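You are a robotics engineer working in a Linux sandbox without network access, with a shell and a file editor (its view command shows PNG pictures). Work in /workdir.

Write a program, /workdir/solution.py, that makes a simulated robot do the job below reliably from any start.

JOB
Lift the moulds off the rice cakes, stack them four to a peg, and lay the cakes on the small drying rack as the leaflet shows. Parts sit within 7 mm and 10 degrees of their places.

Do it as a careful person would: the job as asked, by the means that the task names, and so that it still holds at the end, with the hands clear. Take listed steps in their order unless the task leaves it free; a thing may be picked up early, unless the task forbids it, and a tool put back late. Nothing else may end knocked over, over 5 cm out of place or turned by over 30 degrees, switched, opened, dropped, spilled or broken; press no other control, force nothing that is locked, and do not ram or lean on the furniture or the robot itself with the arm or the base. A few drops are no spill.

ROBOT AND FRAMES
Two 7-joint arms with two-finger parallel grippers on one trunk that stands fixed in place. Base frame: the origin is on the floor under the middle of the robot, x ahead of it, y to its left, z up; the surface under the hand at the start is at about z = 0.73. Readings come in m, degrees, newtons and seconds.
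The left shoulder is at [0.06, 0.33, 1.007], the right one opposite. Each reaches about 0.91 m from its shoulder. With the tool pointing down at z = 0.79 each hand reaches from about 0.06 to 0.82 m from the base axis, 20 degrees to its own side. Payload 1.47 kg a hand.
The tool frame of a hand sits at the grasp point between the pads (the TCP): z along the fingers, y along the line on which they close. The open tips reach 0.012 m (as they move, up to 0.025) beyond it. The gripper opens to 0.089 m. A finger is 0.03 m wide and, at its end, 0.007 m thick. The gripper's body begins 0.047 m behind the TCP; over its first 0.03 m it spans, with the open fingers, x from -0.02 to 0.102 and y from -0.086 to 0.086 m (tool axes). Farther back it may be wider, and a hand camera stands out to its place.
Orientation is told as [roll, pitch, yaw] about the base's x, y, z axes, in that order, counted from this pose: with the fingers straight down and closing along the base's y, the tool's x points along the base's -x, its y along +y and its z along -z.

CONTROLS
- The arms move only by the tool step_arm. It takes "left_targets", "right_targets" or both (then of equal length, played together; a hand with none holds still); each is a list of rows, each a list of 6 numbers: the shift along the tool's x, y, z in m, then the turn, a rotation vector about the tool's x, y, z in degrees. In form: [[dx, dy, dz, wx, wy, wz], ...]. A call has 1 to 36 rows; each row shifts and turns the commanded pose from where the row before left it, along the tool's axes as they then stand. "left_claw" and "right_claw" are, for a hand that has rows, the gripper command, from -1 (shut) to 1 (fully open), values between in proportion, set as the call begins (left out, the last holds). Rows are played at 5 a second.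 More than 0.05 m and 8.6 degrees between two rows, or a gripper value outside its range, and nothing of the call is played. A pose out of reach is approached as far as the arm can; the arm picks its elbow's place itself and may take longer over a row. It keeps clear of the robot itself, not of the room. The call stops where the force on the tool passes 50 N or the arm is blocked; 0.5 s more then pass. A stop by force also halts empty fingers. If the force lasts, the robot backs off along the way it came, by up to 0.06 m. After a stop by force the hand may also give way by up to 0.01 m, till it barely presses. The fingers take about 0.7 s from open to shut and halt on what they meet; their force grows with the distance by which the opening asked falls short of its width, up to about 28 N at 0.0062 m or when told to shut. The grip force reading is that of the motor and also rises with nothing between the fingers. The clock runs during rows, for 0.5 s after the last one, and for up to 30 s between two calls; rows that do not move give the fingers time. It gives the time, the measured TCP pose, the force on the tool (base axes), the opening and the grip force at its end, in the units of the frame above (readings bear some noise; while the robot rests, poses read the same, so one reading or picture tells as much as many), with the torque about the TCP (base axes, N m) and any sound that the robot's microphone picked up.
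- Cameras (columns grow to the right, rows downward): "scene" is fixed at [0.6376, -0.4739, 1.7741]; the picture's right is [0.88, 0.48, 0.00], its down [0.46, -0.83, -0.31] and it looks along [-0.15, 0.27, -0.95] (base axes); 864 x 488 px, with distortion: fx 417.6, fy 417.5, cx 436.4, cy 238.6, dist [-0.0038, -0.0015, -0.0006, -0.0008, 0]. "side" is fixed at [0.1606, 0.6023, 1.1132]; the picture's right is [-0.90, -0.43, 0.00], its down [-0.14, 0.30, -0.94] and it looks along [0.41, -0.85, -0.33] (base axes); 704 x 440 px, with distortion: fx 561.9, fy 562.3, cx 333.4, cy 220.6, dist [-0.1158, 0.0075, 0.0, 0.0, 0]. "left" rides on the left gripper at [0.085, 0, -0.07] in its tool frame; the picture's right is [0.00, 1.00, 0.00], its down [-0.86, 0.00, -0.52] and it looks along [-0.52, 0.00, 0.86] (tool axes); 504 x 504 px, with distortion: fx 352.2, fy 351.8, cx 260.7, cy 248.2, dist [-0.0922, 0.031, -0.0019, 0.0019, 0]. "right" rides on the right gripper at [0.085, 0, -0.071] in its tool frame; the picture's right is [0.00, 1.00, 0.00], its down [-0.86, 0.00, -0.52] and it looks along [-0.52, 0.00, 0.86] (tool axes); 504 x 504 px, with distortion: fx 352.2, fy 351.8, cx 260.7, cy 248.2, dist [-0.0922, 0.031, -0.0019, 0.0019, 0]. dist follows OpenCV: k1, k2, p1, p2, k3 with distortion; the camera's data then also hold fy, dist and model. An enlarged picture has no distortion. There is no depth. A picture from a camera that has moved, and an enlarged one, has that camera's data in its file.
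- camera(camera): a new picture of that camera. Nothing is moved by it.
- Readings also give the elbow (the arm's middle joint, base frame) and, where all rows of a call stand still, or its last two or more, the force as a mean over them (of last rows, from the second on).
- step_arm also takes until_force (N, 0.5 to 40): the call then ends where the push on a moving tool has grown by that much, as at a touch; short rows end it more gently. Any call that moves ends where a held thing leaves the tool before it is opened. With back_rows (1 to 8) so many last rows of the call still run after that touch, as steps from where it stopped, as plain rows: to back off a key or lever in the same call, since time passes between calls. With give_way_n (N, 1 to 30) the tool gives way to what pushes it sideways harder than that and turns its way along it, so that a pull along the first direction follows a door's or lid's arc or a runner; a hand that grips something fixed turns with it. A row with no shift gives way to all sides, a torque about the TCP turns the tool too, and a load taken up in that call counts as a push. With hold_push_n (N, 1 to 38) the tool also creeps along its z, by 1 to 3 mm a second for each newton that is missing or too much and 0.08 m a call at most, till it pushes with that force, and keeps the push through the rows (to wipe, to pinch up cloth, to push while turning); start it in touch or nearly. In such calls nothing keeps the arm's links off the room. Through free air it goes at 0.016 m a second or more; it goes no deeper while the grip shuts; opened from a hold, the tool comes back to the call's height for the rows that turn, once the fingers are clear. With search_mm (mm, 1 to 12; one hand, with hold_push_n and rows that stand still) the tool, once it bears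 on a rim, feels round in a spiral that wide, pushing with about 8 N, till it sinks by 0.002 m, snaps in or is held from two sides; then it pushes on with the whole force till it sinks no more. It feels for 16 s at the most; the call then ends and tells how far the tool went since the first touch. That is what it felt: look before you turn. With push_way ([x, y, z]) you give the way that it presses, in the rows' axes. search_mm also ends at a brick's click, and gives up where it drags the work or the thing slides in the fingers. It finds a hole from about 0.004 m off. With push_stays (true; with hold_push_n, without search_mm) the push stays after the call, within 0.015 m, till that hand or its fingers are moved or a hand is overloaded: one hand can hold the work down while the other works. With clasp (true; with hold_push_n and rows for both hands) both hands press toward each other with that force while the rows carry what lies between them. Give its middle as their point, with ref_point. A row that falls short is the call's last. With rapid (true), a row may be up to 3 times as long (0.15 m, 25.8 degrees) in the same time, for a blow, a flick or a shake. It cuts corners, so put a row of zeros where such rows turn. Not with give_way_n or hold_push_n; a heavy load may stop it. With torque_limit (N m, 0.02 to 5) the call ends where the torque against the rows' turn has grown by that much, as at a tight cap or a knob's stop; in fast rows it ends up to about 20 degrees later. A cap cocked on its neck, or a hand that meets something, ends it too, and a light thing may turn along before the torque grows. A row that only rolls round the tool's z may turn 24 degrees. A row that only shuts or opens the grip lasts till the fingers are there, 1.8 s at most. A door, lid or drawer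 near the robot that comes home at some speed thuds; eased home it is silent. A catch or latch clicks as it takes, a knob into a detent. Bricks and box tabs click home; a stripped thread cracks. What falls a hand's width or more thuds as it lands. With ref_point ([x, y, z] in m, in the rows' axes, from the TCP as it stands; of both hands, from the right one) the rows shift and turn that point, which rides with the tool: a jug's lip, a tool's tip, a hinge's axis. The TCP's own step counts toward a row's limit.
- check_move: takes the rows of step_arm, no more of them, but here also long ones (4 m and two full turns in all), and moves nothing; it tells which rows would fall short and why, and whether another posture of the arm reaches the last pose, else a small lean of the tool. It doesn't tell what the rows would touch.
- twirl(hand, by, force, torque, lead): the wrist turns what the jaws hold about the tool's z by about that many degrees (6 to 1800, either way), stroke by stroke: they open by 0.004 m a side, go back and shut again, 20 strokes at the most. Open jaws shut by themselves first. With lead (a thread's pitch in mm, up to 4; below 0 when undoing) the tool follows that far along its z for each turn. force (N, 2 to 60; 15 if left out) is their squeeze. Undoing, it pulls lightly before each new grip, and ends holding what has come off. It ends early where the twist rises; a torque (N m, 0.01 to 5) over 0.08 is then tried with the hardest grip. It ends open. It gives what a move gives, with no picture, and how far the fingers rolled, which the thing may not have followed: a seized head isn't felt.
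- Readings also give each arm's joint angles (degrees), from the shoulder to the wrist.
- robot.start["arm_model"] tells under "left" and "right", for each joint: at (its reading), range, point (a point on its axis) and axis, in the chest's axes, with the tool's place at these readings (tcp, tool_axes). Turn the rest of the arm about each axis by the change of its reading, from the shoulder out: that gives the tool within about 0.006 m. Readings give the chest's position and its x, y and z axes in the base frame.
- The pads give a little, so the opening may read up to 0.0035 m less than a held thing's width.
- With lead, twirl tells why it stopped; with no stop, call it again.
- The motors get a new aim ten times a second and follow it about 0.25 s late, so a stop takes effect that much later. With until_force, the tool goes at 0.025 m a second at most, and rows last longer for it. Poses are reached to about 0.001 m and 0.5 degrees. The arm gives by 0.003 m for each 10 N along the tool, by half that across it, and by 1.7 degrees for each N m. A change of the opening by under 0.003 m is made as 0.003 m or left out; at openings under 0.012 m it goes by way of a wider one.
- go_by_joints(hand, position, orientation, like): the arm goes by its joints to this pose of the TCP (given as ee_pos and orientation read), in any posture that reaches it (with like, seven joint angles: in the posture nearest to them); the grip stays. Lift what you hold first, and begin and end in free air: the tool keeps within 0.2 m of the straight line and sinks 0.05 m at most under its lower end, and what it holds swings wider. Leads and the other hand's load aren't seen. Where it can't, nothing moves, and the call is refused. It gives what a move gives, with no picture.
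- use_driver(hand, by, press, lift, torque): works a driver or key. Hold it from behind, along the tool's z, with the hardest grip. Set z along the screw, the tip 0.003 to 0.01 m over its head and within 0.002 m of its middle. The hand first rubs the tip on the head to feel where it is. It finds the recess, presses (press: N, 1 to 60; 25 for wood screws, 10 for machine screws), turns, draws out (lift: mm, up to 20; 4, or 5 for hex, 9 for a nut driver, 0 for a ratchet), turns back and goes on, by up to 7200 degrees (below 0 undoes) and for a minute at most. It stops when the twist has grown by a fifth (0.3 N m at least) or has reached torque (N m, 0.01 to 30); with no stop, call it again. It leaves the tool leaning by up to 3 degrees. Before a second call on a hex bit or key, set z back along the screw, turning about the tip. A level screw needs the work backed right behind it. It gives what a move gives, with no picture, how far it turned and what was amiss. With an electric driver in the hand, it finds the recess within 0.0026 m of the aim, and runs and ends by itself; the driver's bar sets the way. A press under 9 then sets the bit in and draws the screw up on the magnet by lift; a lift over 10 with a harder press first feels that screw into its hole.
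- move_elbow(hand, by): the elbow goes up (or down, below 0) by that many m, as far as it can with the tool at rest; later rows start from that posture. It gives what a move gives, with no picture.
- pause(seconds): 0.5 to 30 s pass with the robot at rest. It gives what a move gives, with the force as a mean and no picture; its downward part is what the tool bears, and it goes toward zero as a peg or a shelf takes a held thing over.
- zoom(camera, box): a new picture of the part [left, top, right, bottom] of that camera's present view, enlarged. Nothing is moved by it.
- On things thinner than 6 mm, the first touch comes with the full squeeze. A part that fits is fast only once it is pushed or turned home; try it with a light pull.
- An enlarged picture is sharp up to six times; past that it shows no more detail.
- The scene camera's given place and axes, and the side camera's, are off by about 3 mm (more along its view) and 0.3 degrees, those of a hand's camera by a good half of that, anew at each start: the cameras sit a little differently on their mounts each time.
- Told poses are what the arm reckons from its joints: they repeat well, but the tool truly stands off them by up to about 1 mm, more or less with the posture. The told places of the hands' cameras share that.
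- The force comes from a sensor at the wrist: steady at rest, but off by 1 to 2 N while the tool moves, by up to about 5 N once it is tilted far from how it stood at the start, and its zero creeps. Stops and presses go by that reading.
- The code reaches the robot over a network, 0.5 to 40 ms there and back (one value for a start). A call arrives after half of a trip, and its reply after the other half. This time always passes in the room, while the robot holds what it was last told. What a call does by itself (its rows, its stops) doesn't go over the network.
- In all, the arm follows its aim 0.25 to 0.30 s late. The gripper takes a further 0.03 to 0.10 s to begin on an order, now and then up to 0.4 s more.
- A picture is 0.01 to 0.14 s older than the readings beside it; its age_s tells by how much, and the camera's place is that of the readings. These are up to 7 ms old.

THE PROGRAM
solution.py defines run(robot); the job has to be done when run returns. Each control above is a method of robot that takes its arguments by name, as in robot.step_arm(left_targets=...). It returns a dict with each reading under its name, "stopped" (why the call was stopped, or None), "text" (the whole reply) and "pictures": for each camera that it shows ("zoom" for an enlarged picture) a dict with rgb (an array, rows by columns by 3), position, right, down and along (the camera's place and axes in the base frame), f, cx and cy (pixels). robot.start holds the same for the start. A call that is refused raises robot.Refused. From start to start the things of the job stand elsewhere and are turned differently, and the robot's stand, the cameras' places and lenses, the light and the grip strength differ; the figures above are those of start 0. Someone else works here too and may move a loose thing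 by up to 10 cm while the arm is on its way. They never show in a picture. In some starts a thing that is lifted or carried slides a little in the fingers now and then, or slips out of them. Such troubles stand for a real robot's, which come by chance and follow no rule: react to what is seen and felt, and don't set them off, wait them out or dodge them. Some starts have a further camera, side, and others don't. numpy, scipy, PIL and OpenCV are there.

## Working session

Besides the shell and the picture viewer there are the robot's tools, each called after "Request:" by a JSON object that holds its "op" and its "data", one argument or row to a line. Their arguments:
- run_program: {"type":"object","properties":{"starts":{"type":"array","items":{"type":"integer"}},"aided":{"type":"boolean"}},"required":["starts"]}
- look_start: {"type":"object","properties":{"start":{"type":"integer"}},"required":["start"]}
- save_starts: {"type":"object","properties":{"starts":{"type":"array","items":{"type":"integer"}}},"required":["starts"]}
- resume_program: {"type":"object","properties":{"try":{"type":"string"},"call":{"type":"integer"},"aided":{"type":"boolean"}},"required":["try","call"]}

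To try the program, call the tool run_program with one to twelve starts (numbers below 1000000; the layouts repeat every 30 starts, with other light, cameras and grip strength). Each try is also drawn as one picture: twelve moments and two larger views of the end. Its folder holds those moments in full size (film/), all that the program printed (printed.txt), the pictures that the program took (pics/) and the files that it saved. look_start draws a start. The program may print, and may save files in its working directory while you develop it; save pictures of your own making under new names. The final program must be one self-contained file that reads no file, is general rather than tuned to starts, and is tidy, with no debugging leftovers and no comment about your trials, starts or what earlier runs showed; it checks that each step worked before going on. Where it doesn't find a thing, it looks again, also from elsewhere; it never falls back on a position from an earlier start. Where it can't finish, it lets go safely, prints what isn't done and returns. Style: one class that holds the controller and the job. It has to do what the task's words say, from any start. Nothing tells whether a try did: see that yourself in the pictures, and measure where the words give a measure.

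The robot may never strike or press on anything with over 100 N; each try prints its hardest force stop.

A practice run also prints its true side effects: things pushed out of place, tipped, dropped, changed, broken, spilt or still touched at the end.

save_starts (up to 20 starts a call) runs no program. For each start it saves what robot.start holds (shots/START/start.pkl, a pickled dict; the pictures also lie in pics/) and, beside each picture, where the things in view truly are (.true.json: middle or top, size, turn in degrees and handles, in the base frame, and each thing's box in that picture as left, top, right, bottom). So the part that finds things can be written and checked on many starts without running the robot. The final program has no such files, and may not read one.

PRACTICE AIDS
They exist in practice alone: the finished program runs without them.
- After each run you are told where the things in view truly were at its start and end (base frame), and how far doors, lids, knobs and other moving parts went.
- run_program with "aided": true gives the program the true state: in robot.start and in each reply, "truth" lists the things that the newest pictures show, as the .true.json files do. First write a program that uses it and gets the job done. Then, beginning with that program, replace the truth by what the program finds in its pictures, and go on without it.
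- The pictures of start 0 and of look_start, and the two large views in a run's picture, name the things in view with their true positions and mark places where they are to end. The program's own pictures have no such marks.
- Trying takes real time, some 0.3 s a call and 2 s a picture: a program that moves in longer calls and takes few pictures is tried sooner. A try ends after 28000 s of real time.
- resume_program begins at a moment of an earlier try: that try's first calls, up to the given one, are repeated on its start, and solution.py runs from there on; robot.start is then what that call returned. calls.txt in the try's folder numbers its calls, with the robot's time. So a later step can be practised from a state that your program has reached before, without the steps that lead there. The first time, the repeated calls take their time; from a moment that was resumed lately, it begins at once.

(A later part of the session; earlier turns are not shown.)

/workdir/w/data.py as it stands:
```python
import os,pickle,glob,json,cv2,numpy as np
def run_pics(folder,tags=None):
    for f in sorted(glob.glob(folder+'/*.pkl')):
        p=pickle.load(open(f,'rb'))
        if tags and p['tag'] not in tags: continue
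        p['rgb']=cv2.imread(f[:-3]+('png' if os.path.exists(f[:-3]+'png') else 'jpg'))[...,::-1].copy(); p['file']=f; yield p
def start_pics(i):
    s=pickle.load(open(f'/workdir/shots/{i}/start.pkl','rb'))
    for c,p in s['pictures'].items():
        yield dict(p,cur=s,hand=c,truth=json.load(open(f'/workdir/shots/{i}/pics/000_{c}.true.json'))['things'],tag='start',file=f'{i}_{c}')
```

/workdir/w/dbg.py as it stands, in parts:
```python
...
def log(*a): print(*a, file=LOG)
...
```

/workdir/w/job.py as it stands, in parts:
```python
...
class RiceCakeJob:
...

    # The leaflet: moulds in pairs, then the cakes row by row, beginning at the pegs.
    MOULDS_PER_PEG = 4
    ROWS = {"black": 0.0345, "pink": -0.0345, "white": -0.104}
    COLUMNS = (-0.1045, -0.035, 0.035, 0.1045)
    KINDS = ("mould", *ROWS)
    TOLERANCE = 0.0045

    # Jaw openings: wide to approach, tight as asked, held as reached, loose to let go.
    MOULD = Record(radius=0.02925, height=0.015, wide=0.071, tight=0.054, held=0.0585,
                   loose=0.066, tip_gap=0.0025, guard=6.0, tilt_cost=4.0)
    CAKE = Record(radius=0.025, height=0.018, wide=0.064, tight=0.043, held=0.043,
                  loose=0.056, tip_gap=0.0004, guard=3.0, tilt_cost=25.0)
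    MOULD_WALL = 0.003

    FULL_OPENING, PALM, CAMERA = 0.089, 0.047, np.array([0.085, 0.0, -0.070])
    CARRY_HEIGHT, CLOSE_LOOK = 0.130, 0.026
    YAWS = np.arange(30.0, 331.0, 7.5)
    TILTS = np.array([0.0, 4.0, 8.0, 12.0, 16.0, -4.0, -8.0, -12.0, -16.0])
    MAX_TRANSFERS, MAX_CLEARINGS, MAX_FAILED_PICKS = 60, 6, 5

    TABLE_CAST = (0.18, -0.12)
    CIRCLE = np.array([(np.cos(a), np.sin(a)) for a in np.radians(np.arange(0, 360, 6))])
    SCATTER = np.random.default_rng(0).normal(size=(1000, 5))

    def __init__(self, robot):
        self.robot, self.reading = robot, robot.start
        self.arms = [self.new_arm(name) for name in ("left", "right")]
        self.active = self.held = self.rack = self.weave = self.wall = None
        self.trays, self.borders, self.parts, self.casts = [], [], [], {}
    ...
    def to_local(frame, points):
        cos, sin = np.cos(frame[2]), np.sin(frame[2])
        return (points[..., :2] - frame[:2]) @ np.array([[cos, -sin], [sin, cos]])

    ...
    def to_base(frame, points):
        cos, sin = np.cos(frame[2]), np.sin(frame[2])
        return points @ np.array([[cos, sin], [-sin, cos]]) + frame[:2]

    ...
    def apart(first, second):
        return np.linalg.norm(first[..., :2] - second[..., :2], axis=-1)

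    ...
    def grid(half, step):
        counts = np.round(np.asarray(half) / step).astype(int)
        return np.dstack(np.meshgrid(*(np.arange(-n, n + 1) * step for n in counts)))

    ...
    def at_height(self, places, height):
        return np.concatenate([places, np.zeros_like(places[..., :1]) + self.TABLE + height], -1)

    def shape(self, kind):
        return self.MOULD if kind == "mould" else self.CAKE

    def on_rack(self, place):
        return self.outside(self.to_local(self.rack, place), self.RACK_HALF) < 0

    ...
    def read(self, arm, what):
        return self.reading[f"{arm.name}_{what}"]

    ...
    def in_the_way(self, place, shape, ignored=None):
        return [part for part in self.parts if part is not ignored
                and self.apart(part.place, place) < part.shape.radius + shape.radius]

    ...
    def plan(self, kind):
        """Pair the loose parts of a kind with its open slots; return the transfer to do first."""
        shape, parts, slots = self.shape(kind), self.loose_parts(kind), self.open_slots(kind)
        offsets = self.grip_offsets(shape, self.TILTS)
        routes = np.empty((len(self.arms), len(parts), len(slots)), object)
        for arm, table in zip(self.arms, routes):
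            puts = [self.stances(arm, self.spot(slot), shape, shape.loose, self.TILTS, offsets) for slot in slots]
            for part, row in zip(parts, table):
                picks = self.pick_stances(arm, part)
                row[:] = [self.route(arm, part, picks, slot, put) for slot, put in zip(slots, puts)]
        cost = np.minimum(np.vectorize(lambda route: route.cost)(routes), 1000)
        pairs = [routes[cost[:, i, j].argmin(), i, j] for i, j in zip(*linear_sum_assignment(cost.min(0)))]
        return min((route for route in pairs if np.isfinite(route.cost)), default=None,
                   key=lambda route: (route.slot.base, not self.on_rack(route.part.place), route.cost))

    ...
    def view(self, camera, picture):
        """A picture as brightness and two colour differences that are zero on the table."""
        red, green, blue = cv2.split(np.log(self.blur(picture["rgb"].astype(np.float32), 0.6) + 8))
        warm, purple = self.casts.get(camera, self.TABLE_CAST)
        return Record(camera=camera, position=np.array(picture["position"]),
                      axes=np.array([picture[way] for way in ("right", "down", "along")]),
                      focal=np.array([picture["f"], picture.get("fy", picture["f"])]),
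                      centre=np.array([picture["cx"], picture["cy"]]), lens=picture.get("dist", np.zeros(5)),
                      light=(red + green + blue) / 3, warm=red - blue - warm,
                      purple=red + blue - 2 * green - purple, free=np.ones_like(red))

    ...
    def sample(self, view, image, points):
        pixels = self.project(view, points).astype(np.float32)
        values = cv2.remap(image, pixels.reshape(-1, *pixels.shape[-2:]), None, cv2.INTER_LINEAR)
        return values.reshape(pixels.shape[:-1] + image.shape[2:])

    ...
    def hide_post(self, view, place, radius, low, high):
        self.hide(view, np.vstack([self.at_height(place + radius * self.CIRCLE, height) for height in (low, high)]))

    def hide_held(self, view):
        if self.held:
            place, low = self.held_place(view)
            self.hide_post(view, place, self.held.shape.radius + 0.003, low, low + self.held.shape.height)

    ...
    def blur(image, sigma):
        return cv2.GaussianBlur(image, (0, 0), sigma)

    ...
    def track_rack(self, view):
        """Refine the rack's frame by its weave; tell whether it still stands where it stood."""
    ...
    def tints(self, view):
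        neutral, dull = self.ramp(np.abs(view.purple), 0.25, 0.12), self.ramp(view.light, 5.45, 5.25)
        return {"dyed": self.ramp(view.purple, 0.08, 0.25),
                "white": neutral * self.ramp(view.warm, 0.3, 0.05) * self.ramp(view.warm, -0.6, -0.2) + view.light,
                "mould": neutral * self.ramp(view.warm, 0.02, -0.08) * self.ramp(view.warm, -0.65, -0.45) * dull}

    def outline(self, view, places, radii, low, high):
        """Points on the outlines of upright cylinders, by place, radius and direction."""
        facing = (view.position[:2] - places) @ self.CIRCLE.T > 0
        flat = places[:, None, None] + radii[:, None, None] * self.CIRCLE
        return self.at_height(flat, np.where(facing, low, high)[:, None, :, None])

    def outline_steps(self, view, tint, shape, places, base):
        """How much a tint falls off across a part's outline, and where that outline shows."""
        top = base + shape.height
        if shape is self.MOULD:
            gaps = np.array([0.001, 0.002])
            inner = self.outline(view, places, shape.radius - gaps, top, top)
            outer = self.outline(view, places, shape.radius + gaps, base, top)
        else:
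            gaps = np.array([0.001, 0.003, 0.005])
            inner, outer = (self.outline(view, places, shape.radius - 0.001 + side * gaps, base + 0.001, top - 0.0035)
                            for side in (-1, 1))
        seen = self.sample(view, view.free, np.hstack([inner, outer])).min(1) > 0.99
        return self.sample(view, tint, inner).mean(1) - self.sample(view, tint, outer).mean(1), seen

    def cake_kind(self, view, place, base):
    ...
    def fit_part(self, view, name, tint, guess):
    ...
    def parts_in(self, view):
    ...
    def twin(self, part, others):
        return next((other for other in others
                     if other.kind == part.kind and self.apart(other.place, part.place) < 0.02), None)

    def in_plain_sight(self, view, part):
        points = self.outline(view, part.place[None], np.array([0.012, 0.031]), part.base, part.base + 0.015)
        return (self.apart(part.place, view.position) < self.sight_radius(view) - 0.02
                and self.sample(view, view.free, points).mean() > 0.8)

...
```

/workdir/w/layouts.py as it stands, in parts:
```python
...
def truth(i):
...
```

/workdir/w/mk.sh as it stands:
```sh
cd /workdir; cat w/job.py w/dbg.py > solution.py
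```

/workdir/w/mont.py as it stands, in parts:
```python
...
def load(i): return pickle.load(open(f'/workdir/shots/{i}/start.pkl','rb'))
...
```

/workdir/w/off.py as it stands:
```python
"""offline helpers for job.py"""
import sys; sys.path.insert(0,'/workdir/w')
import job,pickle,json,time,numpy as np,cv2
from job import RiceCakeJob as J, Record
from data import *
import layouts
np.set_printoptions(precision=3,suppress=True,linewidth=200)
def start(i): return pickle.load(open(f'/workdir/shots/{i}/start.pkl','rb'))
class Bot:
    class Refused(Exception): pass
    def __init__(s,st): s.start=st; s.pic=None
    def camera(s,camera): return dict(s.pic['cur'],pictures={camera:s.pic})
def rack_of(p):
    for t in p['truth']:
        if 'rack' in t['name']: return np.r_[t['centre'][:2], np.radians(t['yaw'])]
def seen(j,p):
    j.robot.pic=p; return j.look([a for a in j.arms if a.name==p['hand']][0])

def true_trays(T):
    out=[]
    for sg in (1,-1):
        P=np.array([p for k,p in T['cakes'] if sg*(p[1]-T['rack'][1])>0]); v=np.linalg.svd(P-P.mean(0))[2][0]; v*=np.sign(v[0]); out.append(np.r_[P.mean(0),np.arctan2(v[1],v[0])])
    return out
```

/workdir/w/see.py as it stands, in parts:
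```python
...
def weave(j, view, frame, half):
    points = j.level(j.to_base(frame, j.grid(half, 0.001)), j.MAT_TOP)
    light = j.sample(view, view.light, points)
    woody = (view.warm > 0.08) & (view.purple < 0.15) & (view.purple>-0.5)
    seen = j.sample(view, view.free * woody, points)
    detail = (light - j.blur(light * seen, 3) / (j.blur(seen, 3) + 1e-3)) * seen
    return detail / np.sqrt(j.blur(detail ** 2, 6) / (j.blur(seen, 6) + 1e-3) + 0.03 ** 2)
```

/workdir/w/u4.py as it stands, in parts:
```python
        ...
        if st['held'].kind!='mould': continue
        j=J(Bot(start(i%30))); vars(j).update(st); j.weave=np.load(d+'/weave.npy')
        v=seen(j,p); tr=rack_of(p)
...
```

```bash
cd /workdir && cat > w/u7.py <<'E'
from off import *
import glob
np.set_printoptions(precision=1)
A=[]
for d in sorted(glob.glob(f'/workdir/runs/013_start*')):
    i=int(d.split('start')[1]); out=[]
    for p in run_pics(d,('transfer',)):
        j=J(Bot(start(i%30))); vars(j).update(p['state']); j.weave=np.load(d+'/weave.npy')
        v=seen(j,p); tr=rack_of(p)
        if tr is None or not j.track_rack(v): continue
        q=[q for q in j.parts_in(v) if j.apart(q.place,v.tcp)<.02]
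        m=[t for t in p['truth'] if 'cake' in t['name'] and j.apart(np.array(t['centre']),v.tcp)<.02]
        if not(q and m): continue
        c=np.array(m[0]['centre'][:2]); flat=v.tool[:2,:2]
        er=(j.to_base(j.rack,j.to_local(tr,c))-c)*1000; ec=(q[0].place-c)*1000; ep=(c-v.tcp[:2])*1000
        out.append(np.r_[er@flat,ec@flat,(er-ec)@flat,er-ec,ep@flat,er@flat,'bpw'.index(q[0].kind[0])])
    o=np.array(out); A+=out; print(i,'rack',o[:,:2].mean(0),'cake',o[:,2:4].mean(0),'rel tool',o[:,4:6].mean(0),o[:,4:6].std(0),'rel base',o[:,6:8].mean(0),o[:,6:8].std(0),'cake-tcp',o[:,8:10].mean(0),o[:,8:10].std(0),flush=True)
A=np.array(A); print(A.mean(0),A.std(0))
for k in range(3): print(k,A[A[:,-1]==k][:,2:6].mean(0))
E
cd w; python3 u7.py
```

```text
10 rack [-2.2 -1.1] cake [ 0.1 -1. ] rel tool [-2.3 -0.1] [0.6 0.8] rel base [-0.7 -2.2] [0.6 0.8] cake-tcp [-1.2  0.7] [1.  0.4]
11 rack [-0.3  1.2] cake [ 0.9 -0.7] rel tool [-1.2  1.9] [0.8 1. ] rel base [-0.3 -2.2] [1.  0.8] cake-tcp [-1.9  0.1] [1.  0.4]
12 rack [0.  0.8] cake [ 0.7 -0.5] rel tool [-0.7  1.3] [1.2 1.1] rel base [-0.2 -1.4] [1.2 1.1] cake-tcp [-0.2 -0.8] [1.2 0.8]
13 rack [-0.1  0.1] cake [ 0.6 -1.3] rel tool [-0.8  1.3] [0.8 0.9] rel base [-0.6 -1.3] [0.6 1.1] cake-tcp [-1.3  0.1] [0.9 0.4]
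14 rack [0.5 0.7] cake [1.5 0.8] rel tool [-0.9 -0.1] [1.2 1. ] rel base [-0.7  0.5] [0.9 1.4] cake-tcp [-1.9  0.1] [1.  0.4]
15 rack [-0.4 -0.1] cake [ 0.7 -1.5] rel tool [-1.1  1.4] [1.1 0.9] rel base [-1.1 -1.6] [0.6 1. ] cake-tcp [-0.8  0.7] [2.  0.5]
16 rack [1.9 1.1] cake [2.3 0.3] rel tool [-0.4  0.7] [0.8 0.7] rel base [-0.3 -0.7] [0.8 0.8] cake-tcp [-1.5  0.3] [0.7 0.5]
9 rack [-0.  -0.1] cake [ 1.6 -0.5] rel tool [-1.7  0.4] [1.4 1. ] rel base [-0.4 -1.5] [1.3 1.4] cake-tcp [-1.3  0.8] [0.9 0.4]
[-0.1  0.3  1.  -0.5 -1.1  0.9 -0.6 -1.3 -1.3  0.2 -0.1  0.3  1.1] [1.3 1.1 1.1 1.1 1.2 1.2 1.  1.3 1.2 0.7 1.3 1.1 0.8]
0 [ 1.5 -0.3 -1.5  0.9]
1 [ 1.3 -0.2 -1.6  0.4]
2 [ 0.5 -0.9 -0.5  1.2]
```

```bash
cd /workdir && cat > w/u8.py <<'E'
from off import *
import glob
np.set_printoptions(precision=1)
class V(J):
    lo,hi=.001,.0035
    def outline_steps(self, view, tint, shape, places, base):
        if shape is self.MOULD: return super().outline_steps(view,tint,shape,places,base)
        top=base+shape.height; gaps = np.array([0.001, 0.003, 0.005])
        inner, outer = (self.outline(view, places, shape.radius - 0.001 + side * gaps, base + self.lo, top - self.hi) for side in (-1, 1))
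        seen = self.sample(view, view.free, np.hstack([inner, outer])).min(1) > 0.99
        return self.sample(view, tint, inner).mean(1) - self.sample(view, tint, outer).mean(1), seen
A=[]
for d in sorted(glob.glob(f'/workdir/runs/013_start*')):
    i=int(d.split('start')[1])
    for p in run_pics(d,('transfer','approach')):
        j=V(Bot(start(i%30))); vars(j).update(p['state']); v=seen(j,p); T=j.tints(v)
        m=[t for t in p['truth'] if 'rack' not in t['name'] and j.apart(np.array(t['centre']),v.tcp)<.02]
        if not m: continue
        t=m[-1]; k='mould' if 'mould' in t['name'] else t['name'].split()[0]
        if k!='mould' and sum(j.stacks)<8: continue
        c=np.array(t['centre'][:2]); name='dyed' if k in('black','pink') else k; row=[J.KINDS.index(k),(p['tag']=='transfer')*2+(v.tcp[2]<.81)]
        for j.lo,j.hi in((.001,.0035),(0,.006)):
            q=j.fit_part(v,name,T[name],c); row+=list((q.place-c)@v.tool[:2,:2]*1000) if q else [np.nan]*2
        A.append(row)
A=np.array(A)
for k in range(4):
    for g in range(3):
        o=A[(A[:,0]==k)&(A[:,1]==g)][:,2:]
        if len(o): print(J.KINDS[k],['hover','close','mat'][g],len(o),np.nanmean(o,0),np.nanstd(o,0),np.isnan(o).sum(0))
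E
cd w; python3 u8.py
```

```text
mould hover 41 [0.  0.1 0.  0.1] [1.2 1.2 1.2 1.2] [0 0 0 0]
mould close 41 [-0. -0. -0. -0.] [1.2 1.2 1.2 1.2] [0 0 0 0]
black hover 29 [ 1.7 -0.2  0.7 -0.2] [1.4 1.  1.3 1.1] [0 0 0 0]
black close 24 [ 1.6 -0.1 -0.  -0.3] [1.  1.3 1.  1.2] [0 0 0 0]
black mat 24 [ 1.5 -0.3  0.4 -0.4] [0.9 1.2 0.8 1. ] [0 0 0 0]
pink hover 24 [ 1.3 -0.1  0.2 -0.2] [1.2 1.  1.1 1. ] [0 0 0 0]
pink close 24 [ 1.5 -0.4 -0.  -0.4] [1.  1.1 1.  1. ] [0 0 0 0]
pink mat 24 [ 1.3 -0.2  0.2 -0.3] [1.1 0.9 1.1 0.9] [0 0 0 0]
white hover 33 [ 1.1 -0.6  0.2 -0.6] [1.  1.1 1.  1. ] [0 0 0 0]
white close 32 [ 1.1 -0.6 -0.3 -0.7] [1.1 1.1 1.1 1. ] [0 0 0 0]
white mat 32 [ 0.5 -0.9 -0.3 -1. ] [1.  0.8 1.  0.8] [0 0 0 0]
```

```bash
cd /workdir && sed -n 568,584p runs/013_start11/log.txt | cut -c1-420 | sed -e 's/J\[[^]]*\]//'; echo; sed -n 571,580p runs/013_start9/log.txt | cut -c1-230| sed -e 's/J\[[^]]*\]//'; echo;  sed -n '239,256p;581,597p' runs/013_start12/log.txt | cut -c1-170| sed -e 's/J\[[^]]*\]//'
```

```text
TRANSFER white [0.534 0.052] right cost 6.0 pose [  0.534   0.052   0.758 181.37    0.   ] slot [-0.104 -0.104] t=613.8
    mv r t=616.9 [  0.534   0.052   0.86  181.37    0.   ] ok err[ 0.2  0.1 -1. ] F[0.8, -0.5, -0.5] w0.0645 g0.0  {'opening': 0.064}  
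  look 108 approach right
    mv r t=621.4 [  0.537   0.049   0.784 181.37    0.   ] ok err[ 0.  -0.2 -0.4] F[0.7, -0.8, -0.5] w0.0645 g0.0  {'guard': 3.0, 'step': 0.012}  
  look 109 approach right
    mv r t=624.2 [  0.536   0.049   0.758 181.37    0.   ] ok err[-0.3 -0.4  0. ] F[1.0, -0.6, -0.3] w0.0645 g0.0  {'guard': 3.0, 'step': 0.004}  
  approach -> True 
    mv r t=625.8 [  0.536   0.049   0.758 181.37    0.   ] SHORT err[-0.1 -0.4 -1. ] F[0.7, -0.6, -0.6] w0.046 g1.0  {'opening': 0.043} stopped in row 3 (right hand): the held thing left the tool; the commanded pose is now the measured one 
    jaws w0.0428 g2.8 F[0.9, -0.4, 0.5]
    mv r t=628.5 [  0.536   0.049   0.783 181.3    -0.1  ] ok err[-0.2 -0.2  0.1] F[0.7, -0.6, -0.9] w0.0428 g2.3  {'step': 0.008}  
    mv r t=630.1 [  0.536   0.049   0.86  181.3    -0.1  ] ok err[ 0.4 -0.4  0. ] F[0.6, -0.3, -1.1] w0.0428 g3.1  {}  
  look 110 check_load right true-in-hand white [-0.3 -0.8 16. ] tilt 0
  pick -> True 
    mv r t=632.2 [  0.499  -0.143   0.86  180.64    0.   ] ok err[ 0.1 -0.3 -0.1] F[0.9, -0.5, -0.8] w0.0428 g2.2  {'opening': None}  
  look 111 check_load right true-in-hand white [ 0.4  0.1 15.9] tilt 0
    weave fit 0.68 shift [0. 0.] 0.0
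    mv r t=636.5 [  0.499  -0.143   0.795 180.64    0.   ] ok err[-0.1  0.3 -0.4] F[0.8, -0.7, -0.5] w0.0428 g2.8  {'guard': 3.0, 'step': 0.012}  

    mv r t=621.4 [  0.591  -0.568   0.758 238.358   0.   ] ok err[ 0.3 -0.7  0.1] F[-0.1, -0.2, 0.0] w0.0645 g0.0  {'guard': 3.0, 'step': 0.004}  
  approach -> True 
    mv r t=623.1 [  0.591  -0.568   0.758 238.358   0.   ] SHORT err[ 0.1 -0.2 -0.7] F[-0.1, -0.6, 0.1] w0.046 g1.3  {'opening': 0.043} stopped in row 3 (right hand): the held thing left the tool; the
    jaws w0.0429 g2.5 F[0.1, -0.3, 1.0]
    mv r t=625.9 [  0.591  -0.569   0.783 238.3     0.   ] ok err[0.  0.  0.2] F[-0.3, -0.3, -0.1] w0.0429 g2.5  {'step': 0.008}  
    mv r t=627.4 [  0.591  -0.569   0.86  238.3     0.   ] ok err[-0.2 -0.1  0.1] F[-0.1, -0.5, -0.1] w0.0429 g2.3  {}  
  look 109 check_load right true-in-hand white [-1.4  0.2 16.1] tilt 0
  pick -> True 
    mv r t=629.4 [  0.539  -0.409   0.86  238.173   0.   ] ok err[-0.1 -0.3 -0.2] F[-0.2, -0.5, 0.1] w0.0429 g2.7  {'opening': None}  
  look 110 check_load right true-in-hand white [-1.3  0.  15.8] tilt 0

  stack_in -> 4.130621549704315 
  count_moulds -> None [3, 4]
  PICK err planned [-0.9  0.4] final [-0.6 -1.1]
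TRANSFER mould [ 0.525 -0.596] right cost 1.0 pose [  0.524  -0.597   0.758 225.177   4.   ] slot [-0.07  0.11] t=271.2
    mv r t=274.9 [  0.524  -0.597   0.86  225.177   4.   ] ok err[-0.3  1.2  1.2] F[0.5, -0.1, 0.2] w0.0707 g0.1  {'opening': 0.071}  
  look 43 approach right
    parts  - mould[ 0.525 -0.596]
  approach -> False 
  pick -> False 
SURVEY (array([ 0.525, -0.596]),)
    mv r t=276.9 [  0.569  -0.587   0.941 217.49   24.   ] ok err[0.6 1.2 1.1] F[-0.2, 0.0, 0.0] w0.0887 g0.0  {'opening': 0.089}  
  look 44 look_over right
    outline [ 0.608 -0.561  0.   ] fit 0.55
    outline [ 0.607 -0.558 -0.026] fit 0.65
  survey_tray -> True 
  survey -> None 
TRANSFER mould [0.635 0.009] right cost 1.0 pose [  0.634   0.008   0.758 225.506   4.   ] slot [-0.07  0.11] t=276.9
    mv r t=282.8 [  0.634   0.008   0.86  225.506   4.   ] ok err[0.6 0.8 0. ] F[0.2, -0.2, 0.0] w0.0707 g0.0  {'opening': 0.071}  
  RESULT seen [array([-1.1, -1.4])] true [(array([ 1.3, -0.9]), 0)]
TRANSFER white [0.468 0.098] right cost 5.2 pose [  0.468   0.098   0.758 226.388   0.   ] slot [ 0.104 -0.104] t=635.2
    mv r t=638.7 [  0.468   0.098   0.86  226.388   0.   ] ok err[-0.1  0.2 -0.4] F[0.5, -0.1, -0.2] w0.0636 g0.2  {'opening': 0.064}  
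  look 110 approach right
    mv r t=643.3 [  0.468   0.098   0.784 226.388   0.   ] ok err[ 1.  -0.5 -0.2] F[0.3, 0.0, -0.2] w0.0636 g0.0  {'guard': 3.0, 'step': 0.0
  look 111 approach right
    parts + white[0.531 0.051] - white[0.468 0.098]
  approach -> False 
  pick -> False 
SURVEY (array([0.468, 0.098]),)
    mv r t=645.0 [  0.468   0.098   0.86  226.388   0.   ] ok err[ 0.6 -0.1  0.3] F[0.4, 0.1, -0.1] w0.0636 g0.1  {}  
    mv r t=646.8 [  0.516   0.018   0.941 225.448  24.   ] ok err[-0.3 -0.9  0.5] F[0.4, 0.1, -0.2] w0.0887 g0.0  {'opening': 0.089}  
  look 112 look_over right
    outline [ 0.551  0.053 -0.026] fit 0.66
    outline [ 0.55   0.051 -0.026] fit 0.68
  survey_tray -> True 
  survey -> None 
```

```bash
cd /workdir && grep -n -B2 "parts.*+.*mould\[ 0.52" runs/013_start12/log.txt | cut -c1-200; for d in runs/013_start*; do echo $d; grep -n "parts" $d/log.txt | sed -n '3,100p' | grep -v "parts + [a-z]*\[[^]]*\] $" | cut -c1-140; done
```

```text
35-    outline [ 0.629 -0.259  4.747] fit 0.70
36-    outline [ 0.63  -0.258  4.747] fit 0.65
37:    parts + mould[ 0.52 -0.51] 
--
213-    mv r t=244.7 [  0.608  -0.514   0.86  281.475   0.   ] ok err[0.1 1.  0.3] F[0.3, -0.3, 0.2] w0.0707 g0.1 J[ -31   28   15   99   -9   54 -114] {'opening': 0.071}  
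214-  look 38 approach right
215:    parts + mould[ 0.525 -0.596] - mould[ 0.52 -0.51]
runs/013_start10
647:    parts + pink[ 0.571 -0.342] pink[ 0.501 -0.328] pink[ 0.435 -0.313] pink[ 0.367 -0.296] black[ 0.586 -0.276] black[ 0.519 -0.261] bl
runs/013_start11
29:    parts + black[ 0.56  -0.578] pink[ 0.647 -0.577] pink[ 0.474 -0.494] black[ 0.646 -0.491] white[ 0.474 -0.579] white[ 0.554 -0.496] m
644:    parts + pink[ 0.578 -0.349] black[ 0.645 -0.343] pink[ 0.574 -0.28 ] black[ 0.643 -0.273] pink[ 0.571 -0.21 ] black[ 0.636 -0.208] p
678:    parts + pink[ 0.578 -0.35 ] black[ 0.645 -0.343] pink[ 0.573 -0.281] black[ 0.642 -0.273] pink[ 0.57  -0.212] black[ 0.635 -0.208] p
712:    parts + pink[ 0.578 -0.35 ] black[ 0.645 -0.344] pink[ 0.573 -0.281] black[ 0.642 -0.273] pink[ 0.571 -0.212] black[ 0.635 -0.208] p
746:    parts + pink[ 0.578 -0.35 ] black[ 0.645 -0.343] pink[ 0.573 -0.281] black[ 0.642 -0.273] pink[ 0.571 -0.213] black[ 0.635 -0.208] p
780:    parts + pink[ 0.578 -0.351] black[ 0.645 -0.344] pink[ 0.573 -0.281] black[ 0.642 -0.274] pink[ 0.571 -0.213] black[ 0.636 -0.208] p
814:    parts + pink[ 0.578 -0.35 ] black[ 0.645 -0.344] pink[ 0.573 -0.281] black[ 0.642 -0.274] pink[ 0.571 -0.212] black[ 0.636 -0.208] p
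runs/013_start12
42:    parts  - white[ 0.607 -0.514]
215:    parts + mould[ 0.525 -0.596] - mould[ 0.52 -0.51]
245:    parts  - mould[ 0.525 -0.596]
587:    parts + white[0.531 0.051] - white[0.468 0.098]
676:    parts + pink[ 0.599 -0.362] black[ 0.665 -0.359] pink[ 0.597 -0.292] black[ 0.665 -0.29 ] pink[ 0.594 -0.223] black[ 0.662 -0.221] p
runs/013_start13
641:    parts + black[ 0.46  -0.347] pink[ 0.395 -0.332] black[ 0.472 -0.278] pink[ 0.407 -0.267] black[ 0.486 -0.211] pink[ 0.418 -0.198] b
runs/013_start14
100:    parts  - white[0.506 0.021]
174:    parts  - pink[ 0.534 -0.649]
633:    parts  - pink[ 0.433 -0.243]
645:    parts + pink[ 0.433 -0.239] white[ 0.359 -0.177] 
664:    parts + pink[ 0.445 -0.378] black[ 0.513 -0.373] pink[ 0.439 -0.31 ] black[ 0.506 -0.303] pink[ 0.433 -0.243] black[ 0.501 -0.236] p
runs/013_start15
126:    parts  - white[ 0.538 -0.528]
648:    parts + pink[ 0.48  -0.351] black[ 0.55  -0.346] pink[ 0.481 -0.279] black[ 0.547 -0.276] pink[ 0.476 -0.212] black[ 0.544 -0.208] p
runs/013_start16
451:    parts  - mould[ 0.44 -0.44]
648:    parts + pink[ 0.447 -0.344] black[ 0.515 -0.344] pink[ 0.449 -0.276] black[ 0.517 -0.276] black[ 0.517 -0.207] pink[ 0.449 -0.206] b
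runs/013_start9
187:    parts  - white[ 0.59  -0.568]
702:    parts + pink[ 0.619 -0.35 ] pink[ 0.551 -0.34 ] pink[ 0.482 -0.33 ] pink[ 0.414 -0.32 ] black[ 0.629 -0.284] black[ 0.561 -0.273] bl
```

```bash
cd /workdir && python3 - <<'E'
s=open('w/job.py').read()
a="""            inner, outer = (self.outline(view, places, shape.radius - 0.001 + side * gaps, base + 0.001, top - 0.0035)
"""
assert a in s
s=s.replace(a,"""            inner, outer = (self.outline(view, places, shape.radius - 0.001 + side * gaps, base, top - 0.006)
""")
open('w/job.py','w').write(s)
E
cat > w/u9.py <<'E'
from off import *
import glob
class V(J):
    def fit_part(s,view,name,tint,guess):
        r=super().fit_part(view,name,tint,guess)
        if r:
            st,se=s.outline_steps(view,tint,r.shape,r.place[None],r.base); r.f=[*np.percentile(st[se],[10,25,50]),st[se].mean(),se.mean()]
            if name=='mould':
                inner=s.outline(view,r.place[None],np.array([.0278]),r.base+.015,r.base+.015); core=s.outline(view,r.place[None],np.array([.006,.012,.018]),r.base+.018,r.base+.018)
                r.f+=[s.sample(view,tint,inner)[0,0][se[0]].mean(),s.sample(view,tint,core).mean()]
        return r
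R=[]
for d in sorted(glob.glob(f'/workdir/runs/013_start*'))[int(sys.argv[1])::2]:
    i=int(d.split('start')[1]); T=layouts.truth(i%30)
    for p in run_pics(d,('transfer','approach','look_over')):
        n=int(p['file'].split('/')[-1][:3])
        if n<7: continue
        j=V(Bot(start(i%30))); vars(j).update(p['state']); v=seen(j,p)
        for peg in j.to_base(j.rack,j.PEGS): j.hide_post(v,peg,j.MOULD.radius+.002,j.RACK_TOP,j.PEG_TOP)
        found=j.parts_in(v)
        for q in found:
            old=j.twin(q,j.parts)
            real=bool(old) and (q.kind!='mould' or min(j.apart(q.place,r) for r in T['rings'])<.015)
            if not real and q.kind!='mould': real=any(q.kind in t['name'] and j.apart(q.place,np.array(t['centre']))<.015 for t in p['truth']) or any(k==q.kind and j.apart(q.place,c)<.015 for k,c in T['cakes']) or j.on_rack(q.place)
            R.append((i,n,q.kind,real,q.place,q.f,v.position[2]-.73))
        for q in j.parts:
            if j.in_plain_sight(v,q) and not j.twin(q,found) and not j.in_the_way(q.place,q.shape,q): print('miss',i,n,q.kind,q.place,round(v.position[2]-.73,2),flush=True)
pickle.dump(R,open(f'/tmp/R{sys.argv[1]}.pkl','wb'))
E
cd w; (OMP_NUM_THREADS=1 python3 u9.py 0 > /tmp/o0 & OMP_NUM_THREADS=1 python3 u9.py 1 >/tmp/o1; wait); cat /tmp/o0 /tmp/o1; python3 - <<'E'
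import pickle,numpy as np
np.set_printoptions(precision=2,suppress=True,linewidth=200)
R=sum((pickle.load(open(f'/tmp/R{k}.pkl','rb')) for k in(0,1)),[])
for r in R:
    if not r[3]: print('phantom',r[0],r[1],r[2],r[4],np.array(r[5]),round(r[6],2))
for k in('mould','black','pink','white'):
    F=np.array([r[5] for r in R if r[2]==k and r[3]]); print(k,len(F)); print(np.percentile(F,[0,1,5,50,99],axis=0))
E
```

```text
miss 12 111 white [0.468 0.098] 0.13
miss 14 31 pink [ 0.534 -0.649] 0.2
miss 16 84 mould [ 0.44 -0.44] 0.2
phantom 12 7 mould [ 0.52 -0.51] [0.23 0.46 0.6  0.58 0.62 0.63 0.  ] 0.4
phantom 12 38 mould [ 0.52 -0.6 ] [0.08 0.35 0.63 0.56 0.6  0.61 0.3 ] 0.2
phantom 9 17 mould [ 0.44 -0.24] [0.91 0.97 0.99 0.95 0.75 1.   0.03] 0.2
phantom 9 18 mould [ 0.44 -0.24] [0.71 0.85 0.98 0.91 0.6  1.   0.15] 0.14
mould 235
[[0.07 0.42 0.61 0.64 0.6  0.76 0.  ]
 [0.38 0.5  0.74 0.67 0.6  0.83 0.  ]
 [0.58 0.75 0.85 0.81 0.63 0.97 0.  ]
 [0.95 0.98 1.   0.97 1.   1.   0.  ]
 [1.   1.   1.   1.   1.   1.   0.27]]
black 517
[[0.02 0.27 0.57 0.55 0.6 ]
 [0.3  0.44 0.65 0.63 0.6 ]
 [0.38 0.56 0.68 0.68 0.65]
 [0.66 0.72 0.89 0.84 1.  ]
 [0.77 0.87 0.99 0.91 1.  ]]
pink 524
[[0.   0.23 0.38 0.42 0.6 ]
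 [0.11 0.3  0.48 0.49 0.6 ]
 [0.29 0.44 0.62 0.62 0.63]
 [0.58 0.67 0.81 0.79 1.  ]
 [0.7  0.81 0.95 0.88 1.  ]]
white 484
[[-0.01  0.33  0.53  0.55  0.6 ]
 [ 0.12  0.39  0.6   0.63  0.62]
 [ 0.26  0.48  0.7   0.69  0.67]
 [ 0.63  0.83  1.02  1.01  1.  ]
 [ 0.92  1.04  1.24  1.24  1.  ]]
```

```bash
cd /workdir && sed -n 629,634p runs/013_start14/log.txt | cut -c1-150; cat > w/u10.py <<'E'
from off import *
import glob
d,i=sys.argv[1],int(sys.argv[1].split('start')[1]); ims=[]
for p in run_pics('/workdir/runs/'+d):
    if int(p['file'].split('/')[-1][:3]) not in map(int,sys.argv[2:]): continue
    j=J(Bot(start(i%30))); vars(j).update(p['state']); v=seen(j,p); j.hide_held(v); T=j.tints(v); print(j.casts)
    for q in j.parts:
        if j.in_plain_sight(v,q):
            name='dyed' if q.kind in('black','pink') else q.kind
            s,se=j.outline_steps(v,T[name],q.shape,q.place[None],q.base)
            top=j.at_height(q.place+np.array([.005,.01,.015])[:,None,None]*j.CIRCLE,q.base+.018)
            print(q.kind,q.place,np.percentile(s[se],25).round(2),s[se].mean().round(2),se.mean().round(2),j.cake_kind(v,q.place,q.base),[np.median(j.sample(v,x,top)).round(2) for x in(v.light,v.warm,v.purple)])
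    ims+=[p['rgb'][...,::-1],cv2.cvtColor((T['dyed']*255*(.3+.7*v.free)).astype(np.uint8),cv2.COLOR_GRAY2BGR)]
cv2.imwrite('/tmp/a.png',np.hstack(ims))
E
cd w; python3 u10.py 013_start14 31 117
```

```text
  pick -> True 
    mv r t=696.2 [  0.358  -0.178   0.86  184.436   0.   ] ok err[-0.1 -0.7 -0.2] F[0.5, 0.2, -0.4] w0.044 g3.2 J[  6 -17  21 153   9  44  16] {'openi
  look 120 check_load right true-in-hand white [-1.2 -0.3 16.8] tilt 0
    weave fit 0.70 shift [0.8 2.1] 0.0
    parts  - pink[ 0.433 -0.243]
    mv r t=700.6 [  0.359  -0.176   0.795 184.436   0.   ] ok err[-0.   0.1 -0.2] F[0.4, 0.0, 0.0] w0.044 g2.8 J[  5  -6  23 156   5  29  19] {'guard'
{'scene': [0.1840410659275949, -0.13888709142804145], 'left': [0.19659612730145454, -0.13474159397184848], 'right': [0.2040832008421421, -0.14078666910529136]}
black [ 0.45  -0.658] 0.0 0.46 0.77 black [np.float32(3.97), np.float32(0.02), np.float32(0.5)]
pink [ 0.534 -0.649] 0.21 0.32 1.0 pink [np.float32(5.41), np.float32(0.04), np.float32(0.17)]
pink [ 0.356 -0.583] 0.61 0.71 0.78 pink [np.float32(5.0), np.float32(0.29), np.float32(0.39)]
black [ 0.525 -0.562] 0.67 0.81 1.0 black [np.float32(4.28), np.float32(0.02), np.float32(0.56)]
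white [ 0.441 -0.573] 0.38 0.6 1.0 white [np.float32(5.43), np.float32(0.03), np.float32(-0.01)]
mould [ 0.45  -0.657] -0.21 0.42 0.77 black [np.float32(3.94), np.float32(0.03), np.float32(0.5)]
mould [ 0.44  -0.572] -0.34 0.14 1.0 white [np.float32(5.41), np.float32(0.03), np.float32(-0.01)]
{'scene': [0.1840410659275949, -0.13888709142804145], 'left': [0.19659612730145454, -0.13474159397184848], 'right': [0.2040832008421421, -0.14078666910529136]}
white [0.505 0.026] 0.58 0.77 1.0 white [np.float32(5.35), np.float32(0.03), np.float32(-0.01)]
```

```bash
cd /workdir/w; python3 u10.py 013_start14 31 120 | tail -12
```

```text
{'scene': [0.1840410659275949, -0.13888709142804145], 'left': [0.19659612730145454, -0.13474159397184848], 'right': [0.2040832008421421, -0.14078666910529136]}
black [ 0.45  -0.658] 0.0 0.46 0.77 black [np.float32(3.97), np.float32(0.02), np.float32(0.5)]
pink [ 0.534 -0.649] 0.21 0.32 1.0 pink [np.float32(5.41), np.float32(0.04), np.float32(0.17)]
pink [ 0.356 -0.583] 0.61 0.71 0.78 pink [np.float32(5.0), np.float32(0.29), np.float32(0.39)]
black [ 0.525 -0.562] 0.67 0.81 1.0 black [np.float32(4.28), np.float32(0.02), np.float32(0.56)]
white [ 0.441 -0.573] 0.38 0.6 1.0 white [np.float32(5.43), np.float32(0.03), np.float32(-0.01)]
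mould [ 0.45  -0.657] -0.21 0.42 0.77 black [np.float32(3.94), np.float32(0.03), np.float32(0.5)]
mould [ 0.44  -0.572] -0.34 0.14 1.0 white [np.float32(5.41), np.float32(0.03), np.float32(-0.01)]
{'scene': [0.1840410659275949, -0.13888709142804145], 'left': [0.19659612730145454, -0.13474159397184848], 'right': [0.2040832008421421, -0.14078666910529136]}
pink [ 0.433 -0.245] 0.03 0.17 1.0 pink [np.float32(5.49), np.float32(-0.07), np.float32(0.13)]
pink [ 0.428 -0.173] 0.39 0.56 1.0 pink [np.float32(5.38), np.float32(0.1), np.float32(0.24)]
white [ 0.363 -0.247] 0.71 1.11 1.0 white [np.float32(5.5), np.float32(-0.07), np.float32(0.03)]
```

View /tmp/a.png

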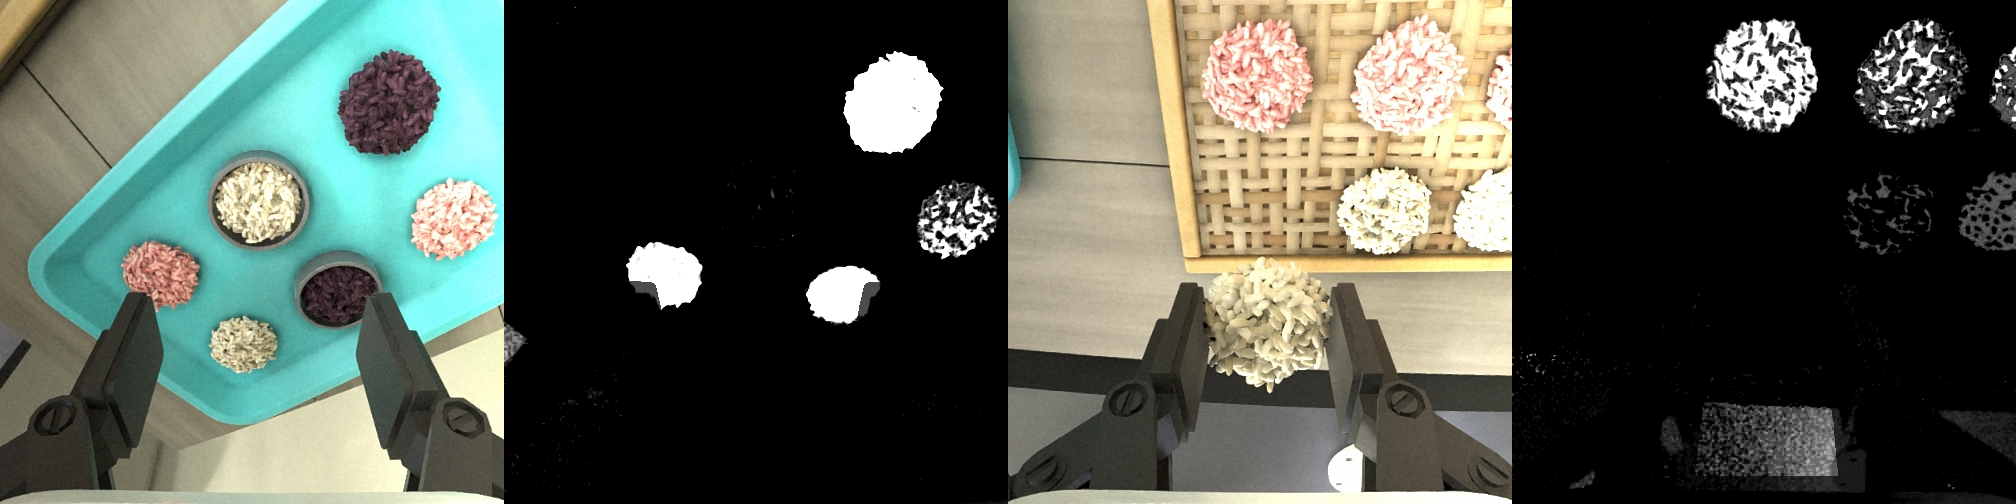

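```bash
cd /workdir/w; cat > u11.py <<'E'
from off import *
np.set_printoptions(precision=2)
for p in run_pics('/workdir/runs/013_start14'):
    if int(p['file'].split('/')[-1][:3]) not in (31,120): continue
    j=J(Bot(start(14))); vars(j).update(p['state']); v=seen(j,p); j.hide_held(v)
    mx=j.blur(p['rgb'].astype(np.float32),.6).max(-1)
    for q in j.parts:
        if j.in_plain_sight(v,q) and q.kind in('pink','white'):
            top=j.at_height(q.place+j.grid((.014,.014),.0004),q.base+.018); m,pu,wa=(j.sample(v,x,top) for x in(mx,v.purple,v.warm))
            b=[0,150,200,220,235,245,250,253,256]
            print(q.kind,' '.join(f'{lo}:{((m>=lo)&(m<hi)).mean():.2f}/{np.median(pu[(m>=lo)&(m<hi)]):.2f}/{np.median(wa[(m>=lo)&(m<hi)]):.2f}' for lo,hi in zip(b,b[1:]) if ((m>=lo)&(m<hi)).any()))
E
python3 u11.py
```

```text
pink 150:0.02/0.40/0.34 200:0.05/0.35/0.27 220:0.08/0.32/0.23 235:0.14/0.27/0.16 245:0.22/0.22/0.10 250:0.27/0.15/0.02 253:0.21/0.10/-0.08
pink 0:0.13/0.39/0.34 150:0.51/0.41/0.34 200:0.23/0.37/0.26 220:0.10/0.34/0.22 235:0.03/0.34/0.19 245:0.00/0.28/0.17 250:0.00/0.27/0.16
white 0:0.01/-0.06/0.16 150:0.19/-0.03/0.12 200:0.14/-0.02/0.08 220:0.15/-0.01/0.05 235:0.15/-0.01/0.02 245:0.12/-0.00/-0.02 250:0.12/0.01/-0.05 253:0.11/0.04/-0.10
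pink 150:0.00/0.38/0.34 200:0.01/0.35/0.25 220:0.03/0.30/0.19 235:0.13/0.23/0.09 245:0.19/0.17/0.02 250:0.24/0.12/-0.06 253:0.39/0.12/-0.16
pink 0:0.00/0.58/0.54 150:0.03/0.49/0.42 200:0.05/0.44/0.36 220:0.09/0.41/0.31 235:0.16/0.34/0.21 245:0.19/0.28/0.14 250:0.23/0.20/0.04 253:0.25/0.13/-0.09
white 0:0.01/-0.07/0.22 150:0.12/-0.04/0.14 200:0.08/-0.03/0.08 220:0.10/-0.01/0.03 235:0.11/0.00/-0.02 245:0.11/0.02/-0.05 250:0.16/0.04/-0.09 253:0.31/0.09/-0.15
```

```bash
cd /workdir/w; python3 - <<'E'
s=open('job.py').read()
a="""        red, green, blue = cv2.split(np.log(self.blur(picture["rgb"].astype(np.float32), 0.6) + 8))
"""
b="""        rgb = picture["rgb"].astype(np.float32)
        # Cameras compress the highlights, which bleaches a brightly lit pink cake; stretch them out again.
        rgb = np.minimum(rgb, self.KNEE) - self.KD * np.log1p(np.minimum(self.KNEE - rgb, 0) / self.KD)
        red, green, blue = cv2.split(np.log(self.blur(rgb, 0.6) + 8))
"""
assert a in s
open('job.py','w').write(s.replace(a,b).replace("    TABLE_CAST =","    KNEE, KD = 190, 70\n    TABLE_CAST ="))
u=open('u11.py').read()
u=u.replace("for p in run_pics","for J.KNEE,J.KD in ((190,70),(170,92),(200,58)):\n  print(J.KNEE)\n  for p in run_pics")
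open('u11.py','w').write(u)
E
python3 u11.py
```

```text
190
pink 150:0.02/0.44/0.39 200:0.05/0.43/0.37 220:0.08/0.45/0.37 235:0.14/0.46/0.38 245:0.22/0.42/0.37 250:0.27/0.30/0.32 253:0.21/0.04/0.20
pink 0:0.13/0.39/0.34 150:0.51/0.42/0.35 200:0.23/0.40/0.30 220:0.10/0.44/0.31 235:0.03/0.49/0.36 245:0.00/0.52/0.42 250:0.00/0.57/0.46
white 0:0.01/-0.06/0.17 150:0.19/-0.04/0.14 200:0.14/-0.03/0.14 220:0.15/-0.03/0.17 235:0.15/-0.07/0.22 245:0.12/-0.13/0.25 250:0.12/-0.20/0.24 253:0.11/-0.20/0.18
pink 150:0.00/0.44/0.40 200:0.01/0.44/0.38 220:0.03/0.41/0.34 235:0.13/0.36/0.29 245:0.19/0.29/0.26 250:0.24/0.14/0.20 253:0.39/0.04/0.00
pink 0:0.00/0.58/0.54 150:0.03/0.51/0.45 200:0.05/0.51/0.42 220:0.09/0.53/0.43 235:0.16/0.53/0.41 245:0.19/0.51/0.40 250:0.23/0.42/0.34 253:0.25/0.14/0.19
white 0:0.01/-0.07/0.22 150:0.12/-0.05/0.16 200:0.08/-0.05/0.15 220:0.10/-0.06/0.17 235:0.11/-0.10/0.19 245:0.11/-0.13/0.20 250:0.16/-0.17/0.17 253:0.31/-0.10/0.03
170
pink 150:0.02/0.46/0.42 200:0.05/0.46/0.41 220:0.08/0.50/0.44 235:0.14/0.50/0.45 245:0.22/0.45/0.44 250:0.27/0.30/0.38 253:0.21/0.03/0.22
pink 0:0.13/0.39/0.34 150:0.51/0.44/0.36 200:0.23/0.45/0.34 220:0.10/0.50/0.38 235:0.03/0.56/0.44 245:0.00/0.59/0.50 250:0.00/0.62/0.54
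white 0:0.01/-0.06/0.17 150:0.19/-0.04/0.15 200:0.14/-0.04/0.18 220:0.15/-0.06/0.23 235:0.15/-0.11/0.28 245:0.12/-0.17/0.30 250:0.12/-0.23/0.28 253:0.11/-0.22/0.20
pink 150:0.00/0.46/0.43 200:0.01/0.48/0.42 220:0.03/0.44/0.39 235:0.13/0.39/0.35 245:0.19/0.30/0.32 250:0.24/0.12/0.23 253:0.39/0.04/0.00
pink 0:0.00/0.59/0.54 150:0.03/0.53/0.47 200:0.05/0.55/0.46 220:0.09/0.60/0.50 235:0.16/0.59/0.49 245:0.19/0.56/0.47 250:0.23/0.43/0.40 253:0.25/0.13/0.21
white 0:0.01/-0.07/0.23 150:0.12/-0.05/0.17 200:0.08/-0.06/0.19 220:0.10/-0.08/0.22 235:0.11/-0.13/0.23 245:0.11/-0.17/0.23 250:0.16/-0.19/0.19 253:0.31/-0.10/0.03
200
pink 150:0.02/0.43/0.38 200:0.05/0.42/0.36 220:0.08/0.43/0.35 235:0.14/0.44/0.35 245:0.22/0.42/0.34 250:0.27/0.32/0.31 253:0.21/0.04/0.21
pink 0:0.13/0.39/0.34 150:0.51/0.42/0.35 200:0.23/0.39/0.29 220:0.10/0.41/0.29 235:0.03/0.46/0.33 245:0.00/0.50/0.39 250:0.00/0.55/0.44
white 0:0.01/-0.06/0.17 150:0.19/-0.04/0.13 200:0.14/-0.02/0.12 220:0.15/-0.02/0.16 235:0.15/-0.05/0.21 245:0.12/-0.11/0.24 250:0.12/-0.19/0.24 253:0.11/-0.21/0.20
pink 150:0.00/0.43/0.40 200:0.01/0.43/0.36 220:0.03/0.39/0.32 235:0.13/0.35/0.27 245:0.19/0.30/0.25 250:0.24/0.15/0.20 253:0.39/0.03/0.02
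pink 0:0.00/0.58/0.54 150:0.03/0.51/0.44 200:0.05/0.50/0.40 220:0.09/0.51/0.41 235:0.16/0.51/0.39 245:0.19/0.50/0.37 250:0.23/0.43/0.33 253:0.25/0.16/0.20
white 0:0.01/-0.07/0.22 150:0.12/-0.05/0.15 200:0.08/-0.04/0.14 220:0.10/-0.05/0.16 235:0.11/-0.09/0.18 245:0.11/-0.13/0.20 250:0.16/-0.16/0.17 253:0.31/-0.12/0.05
```

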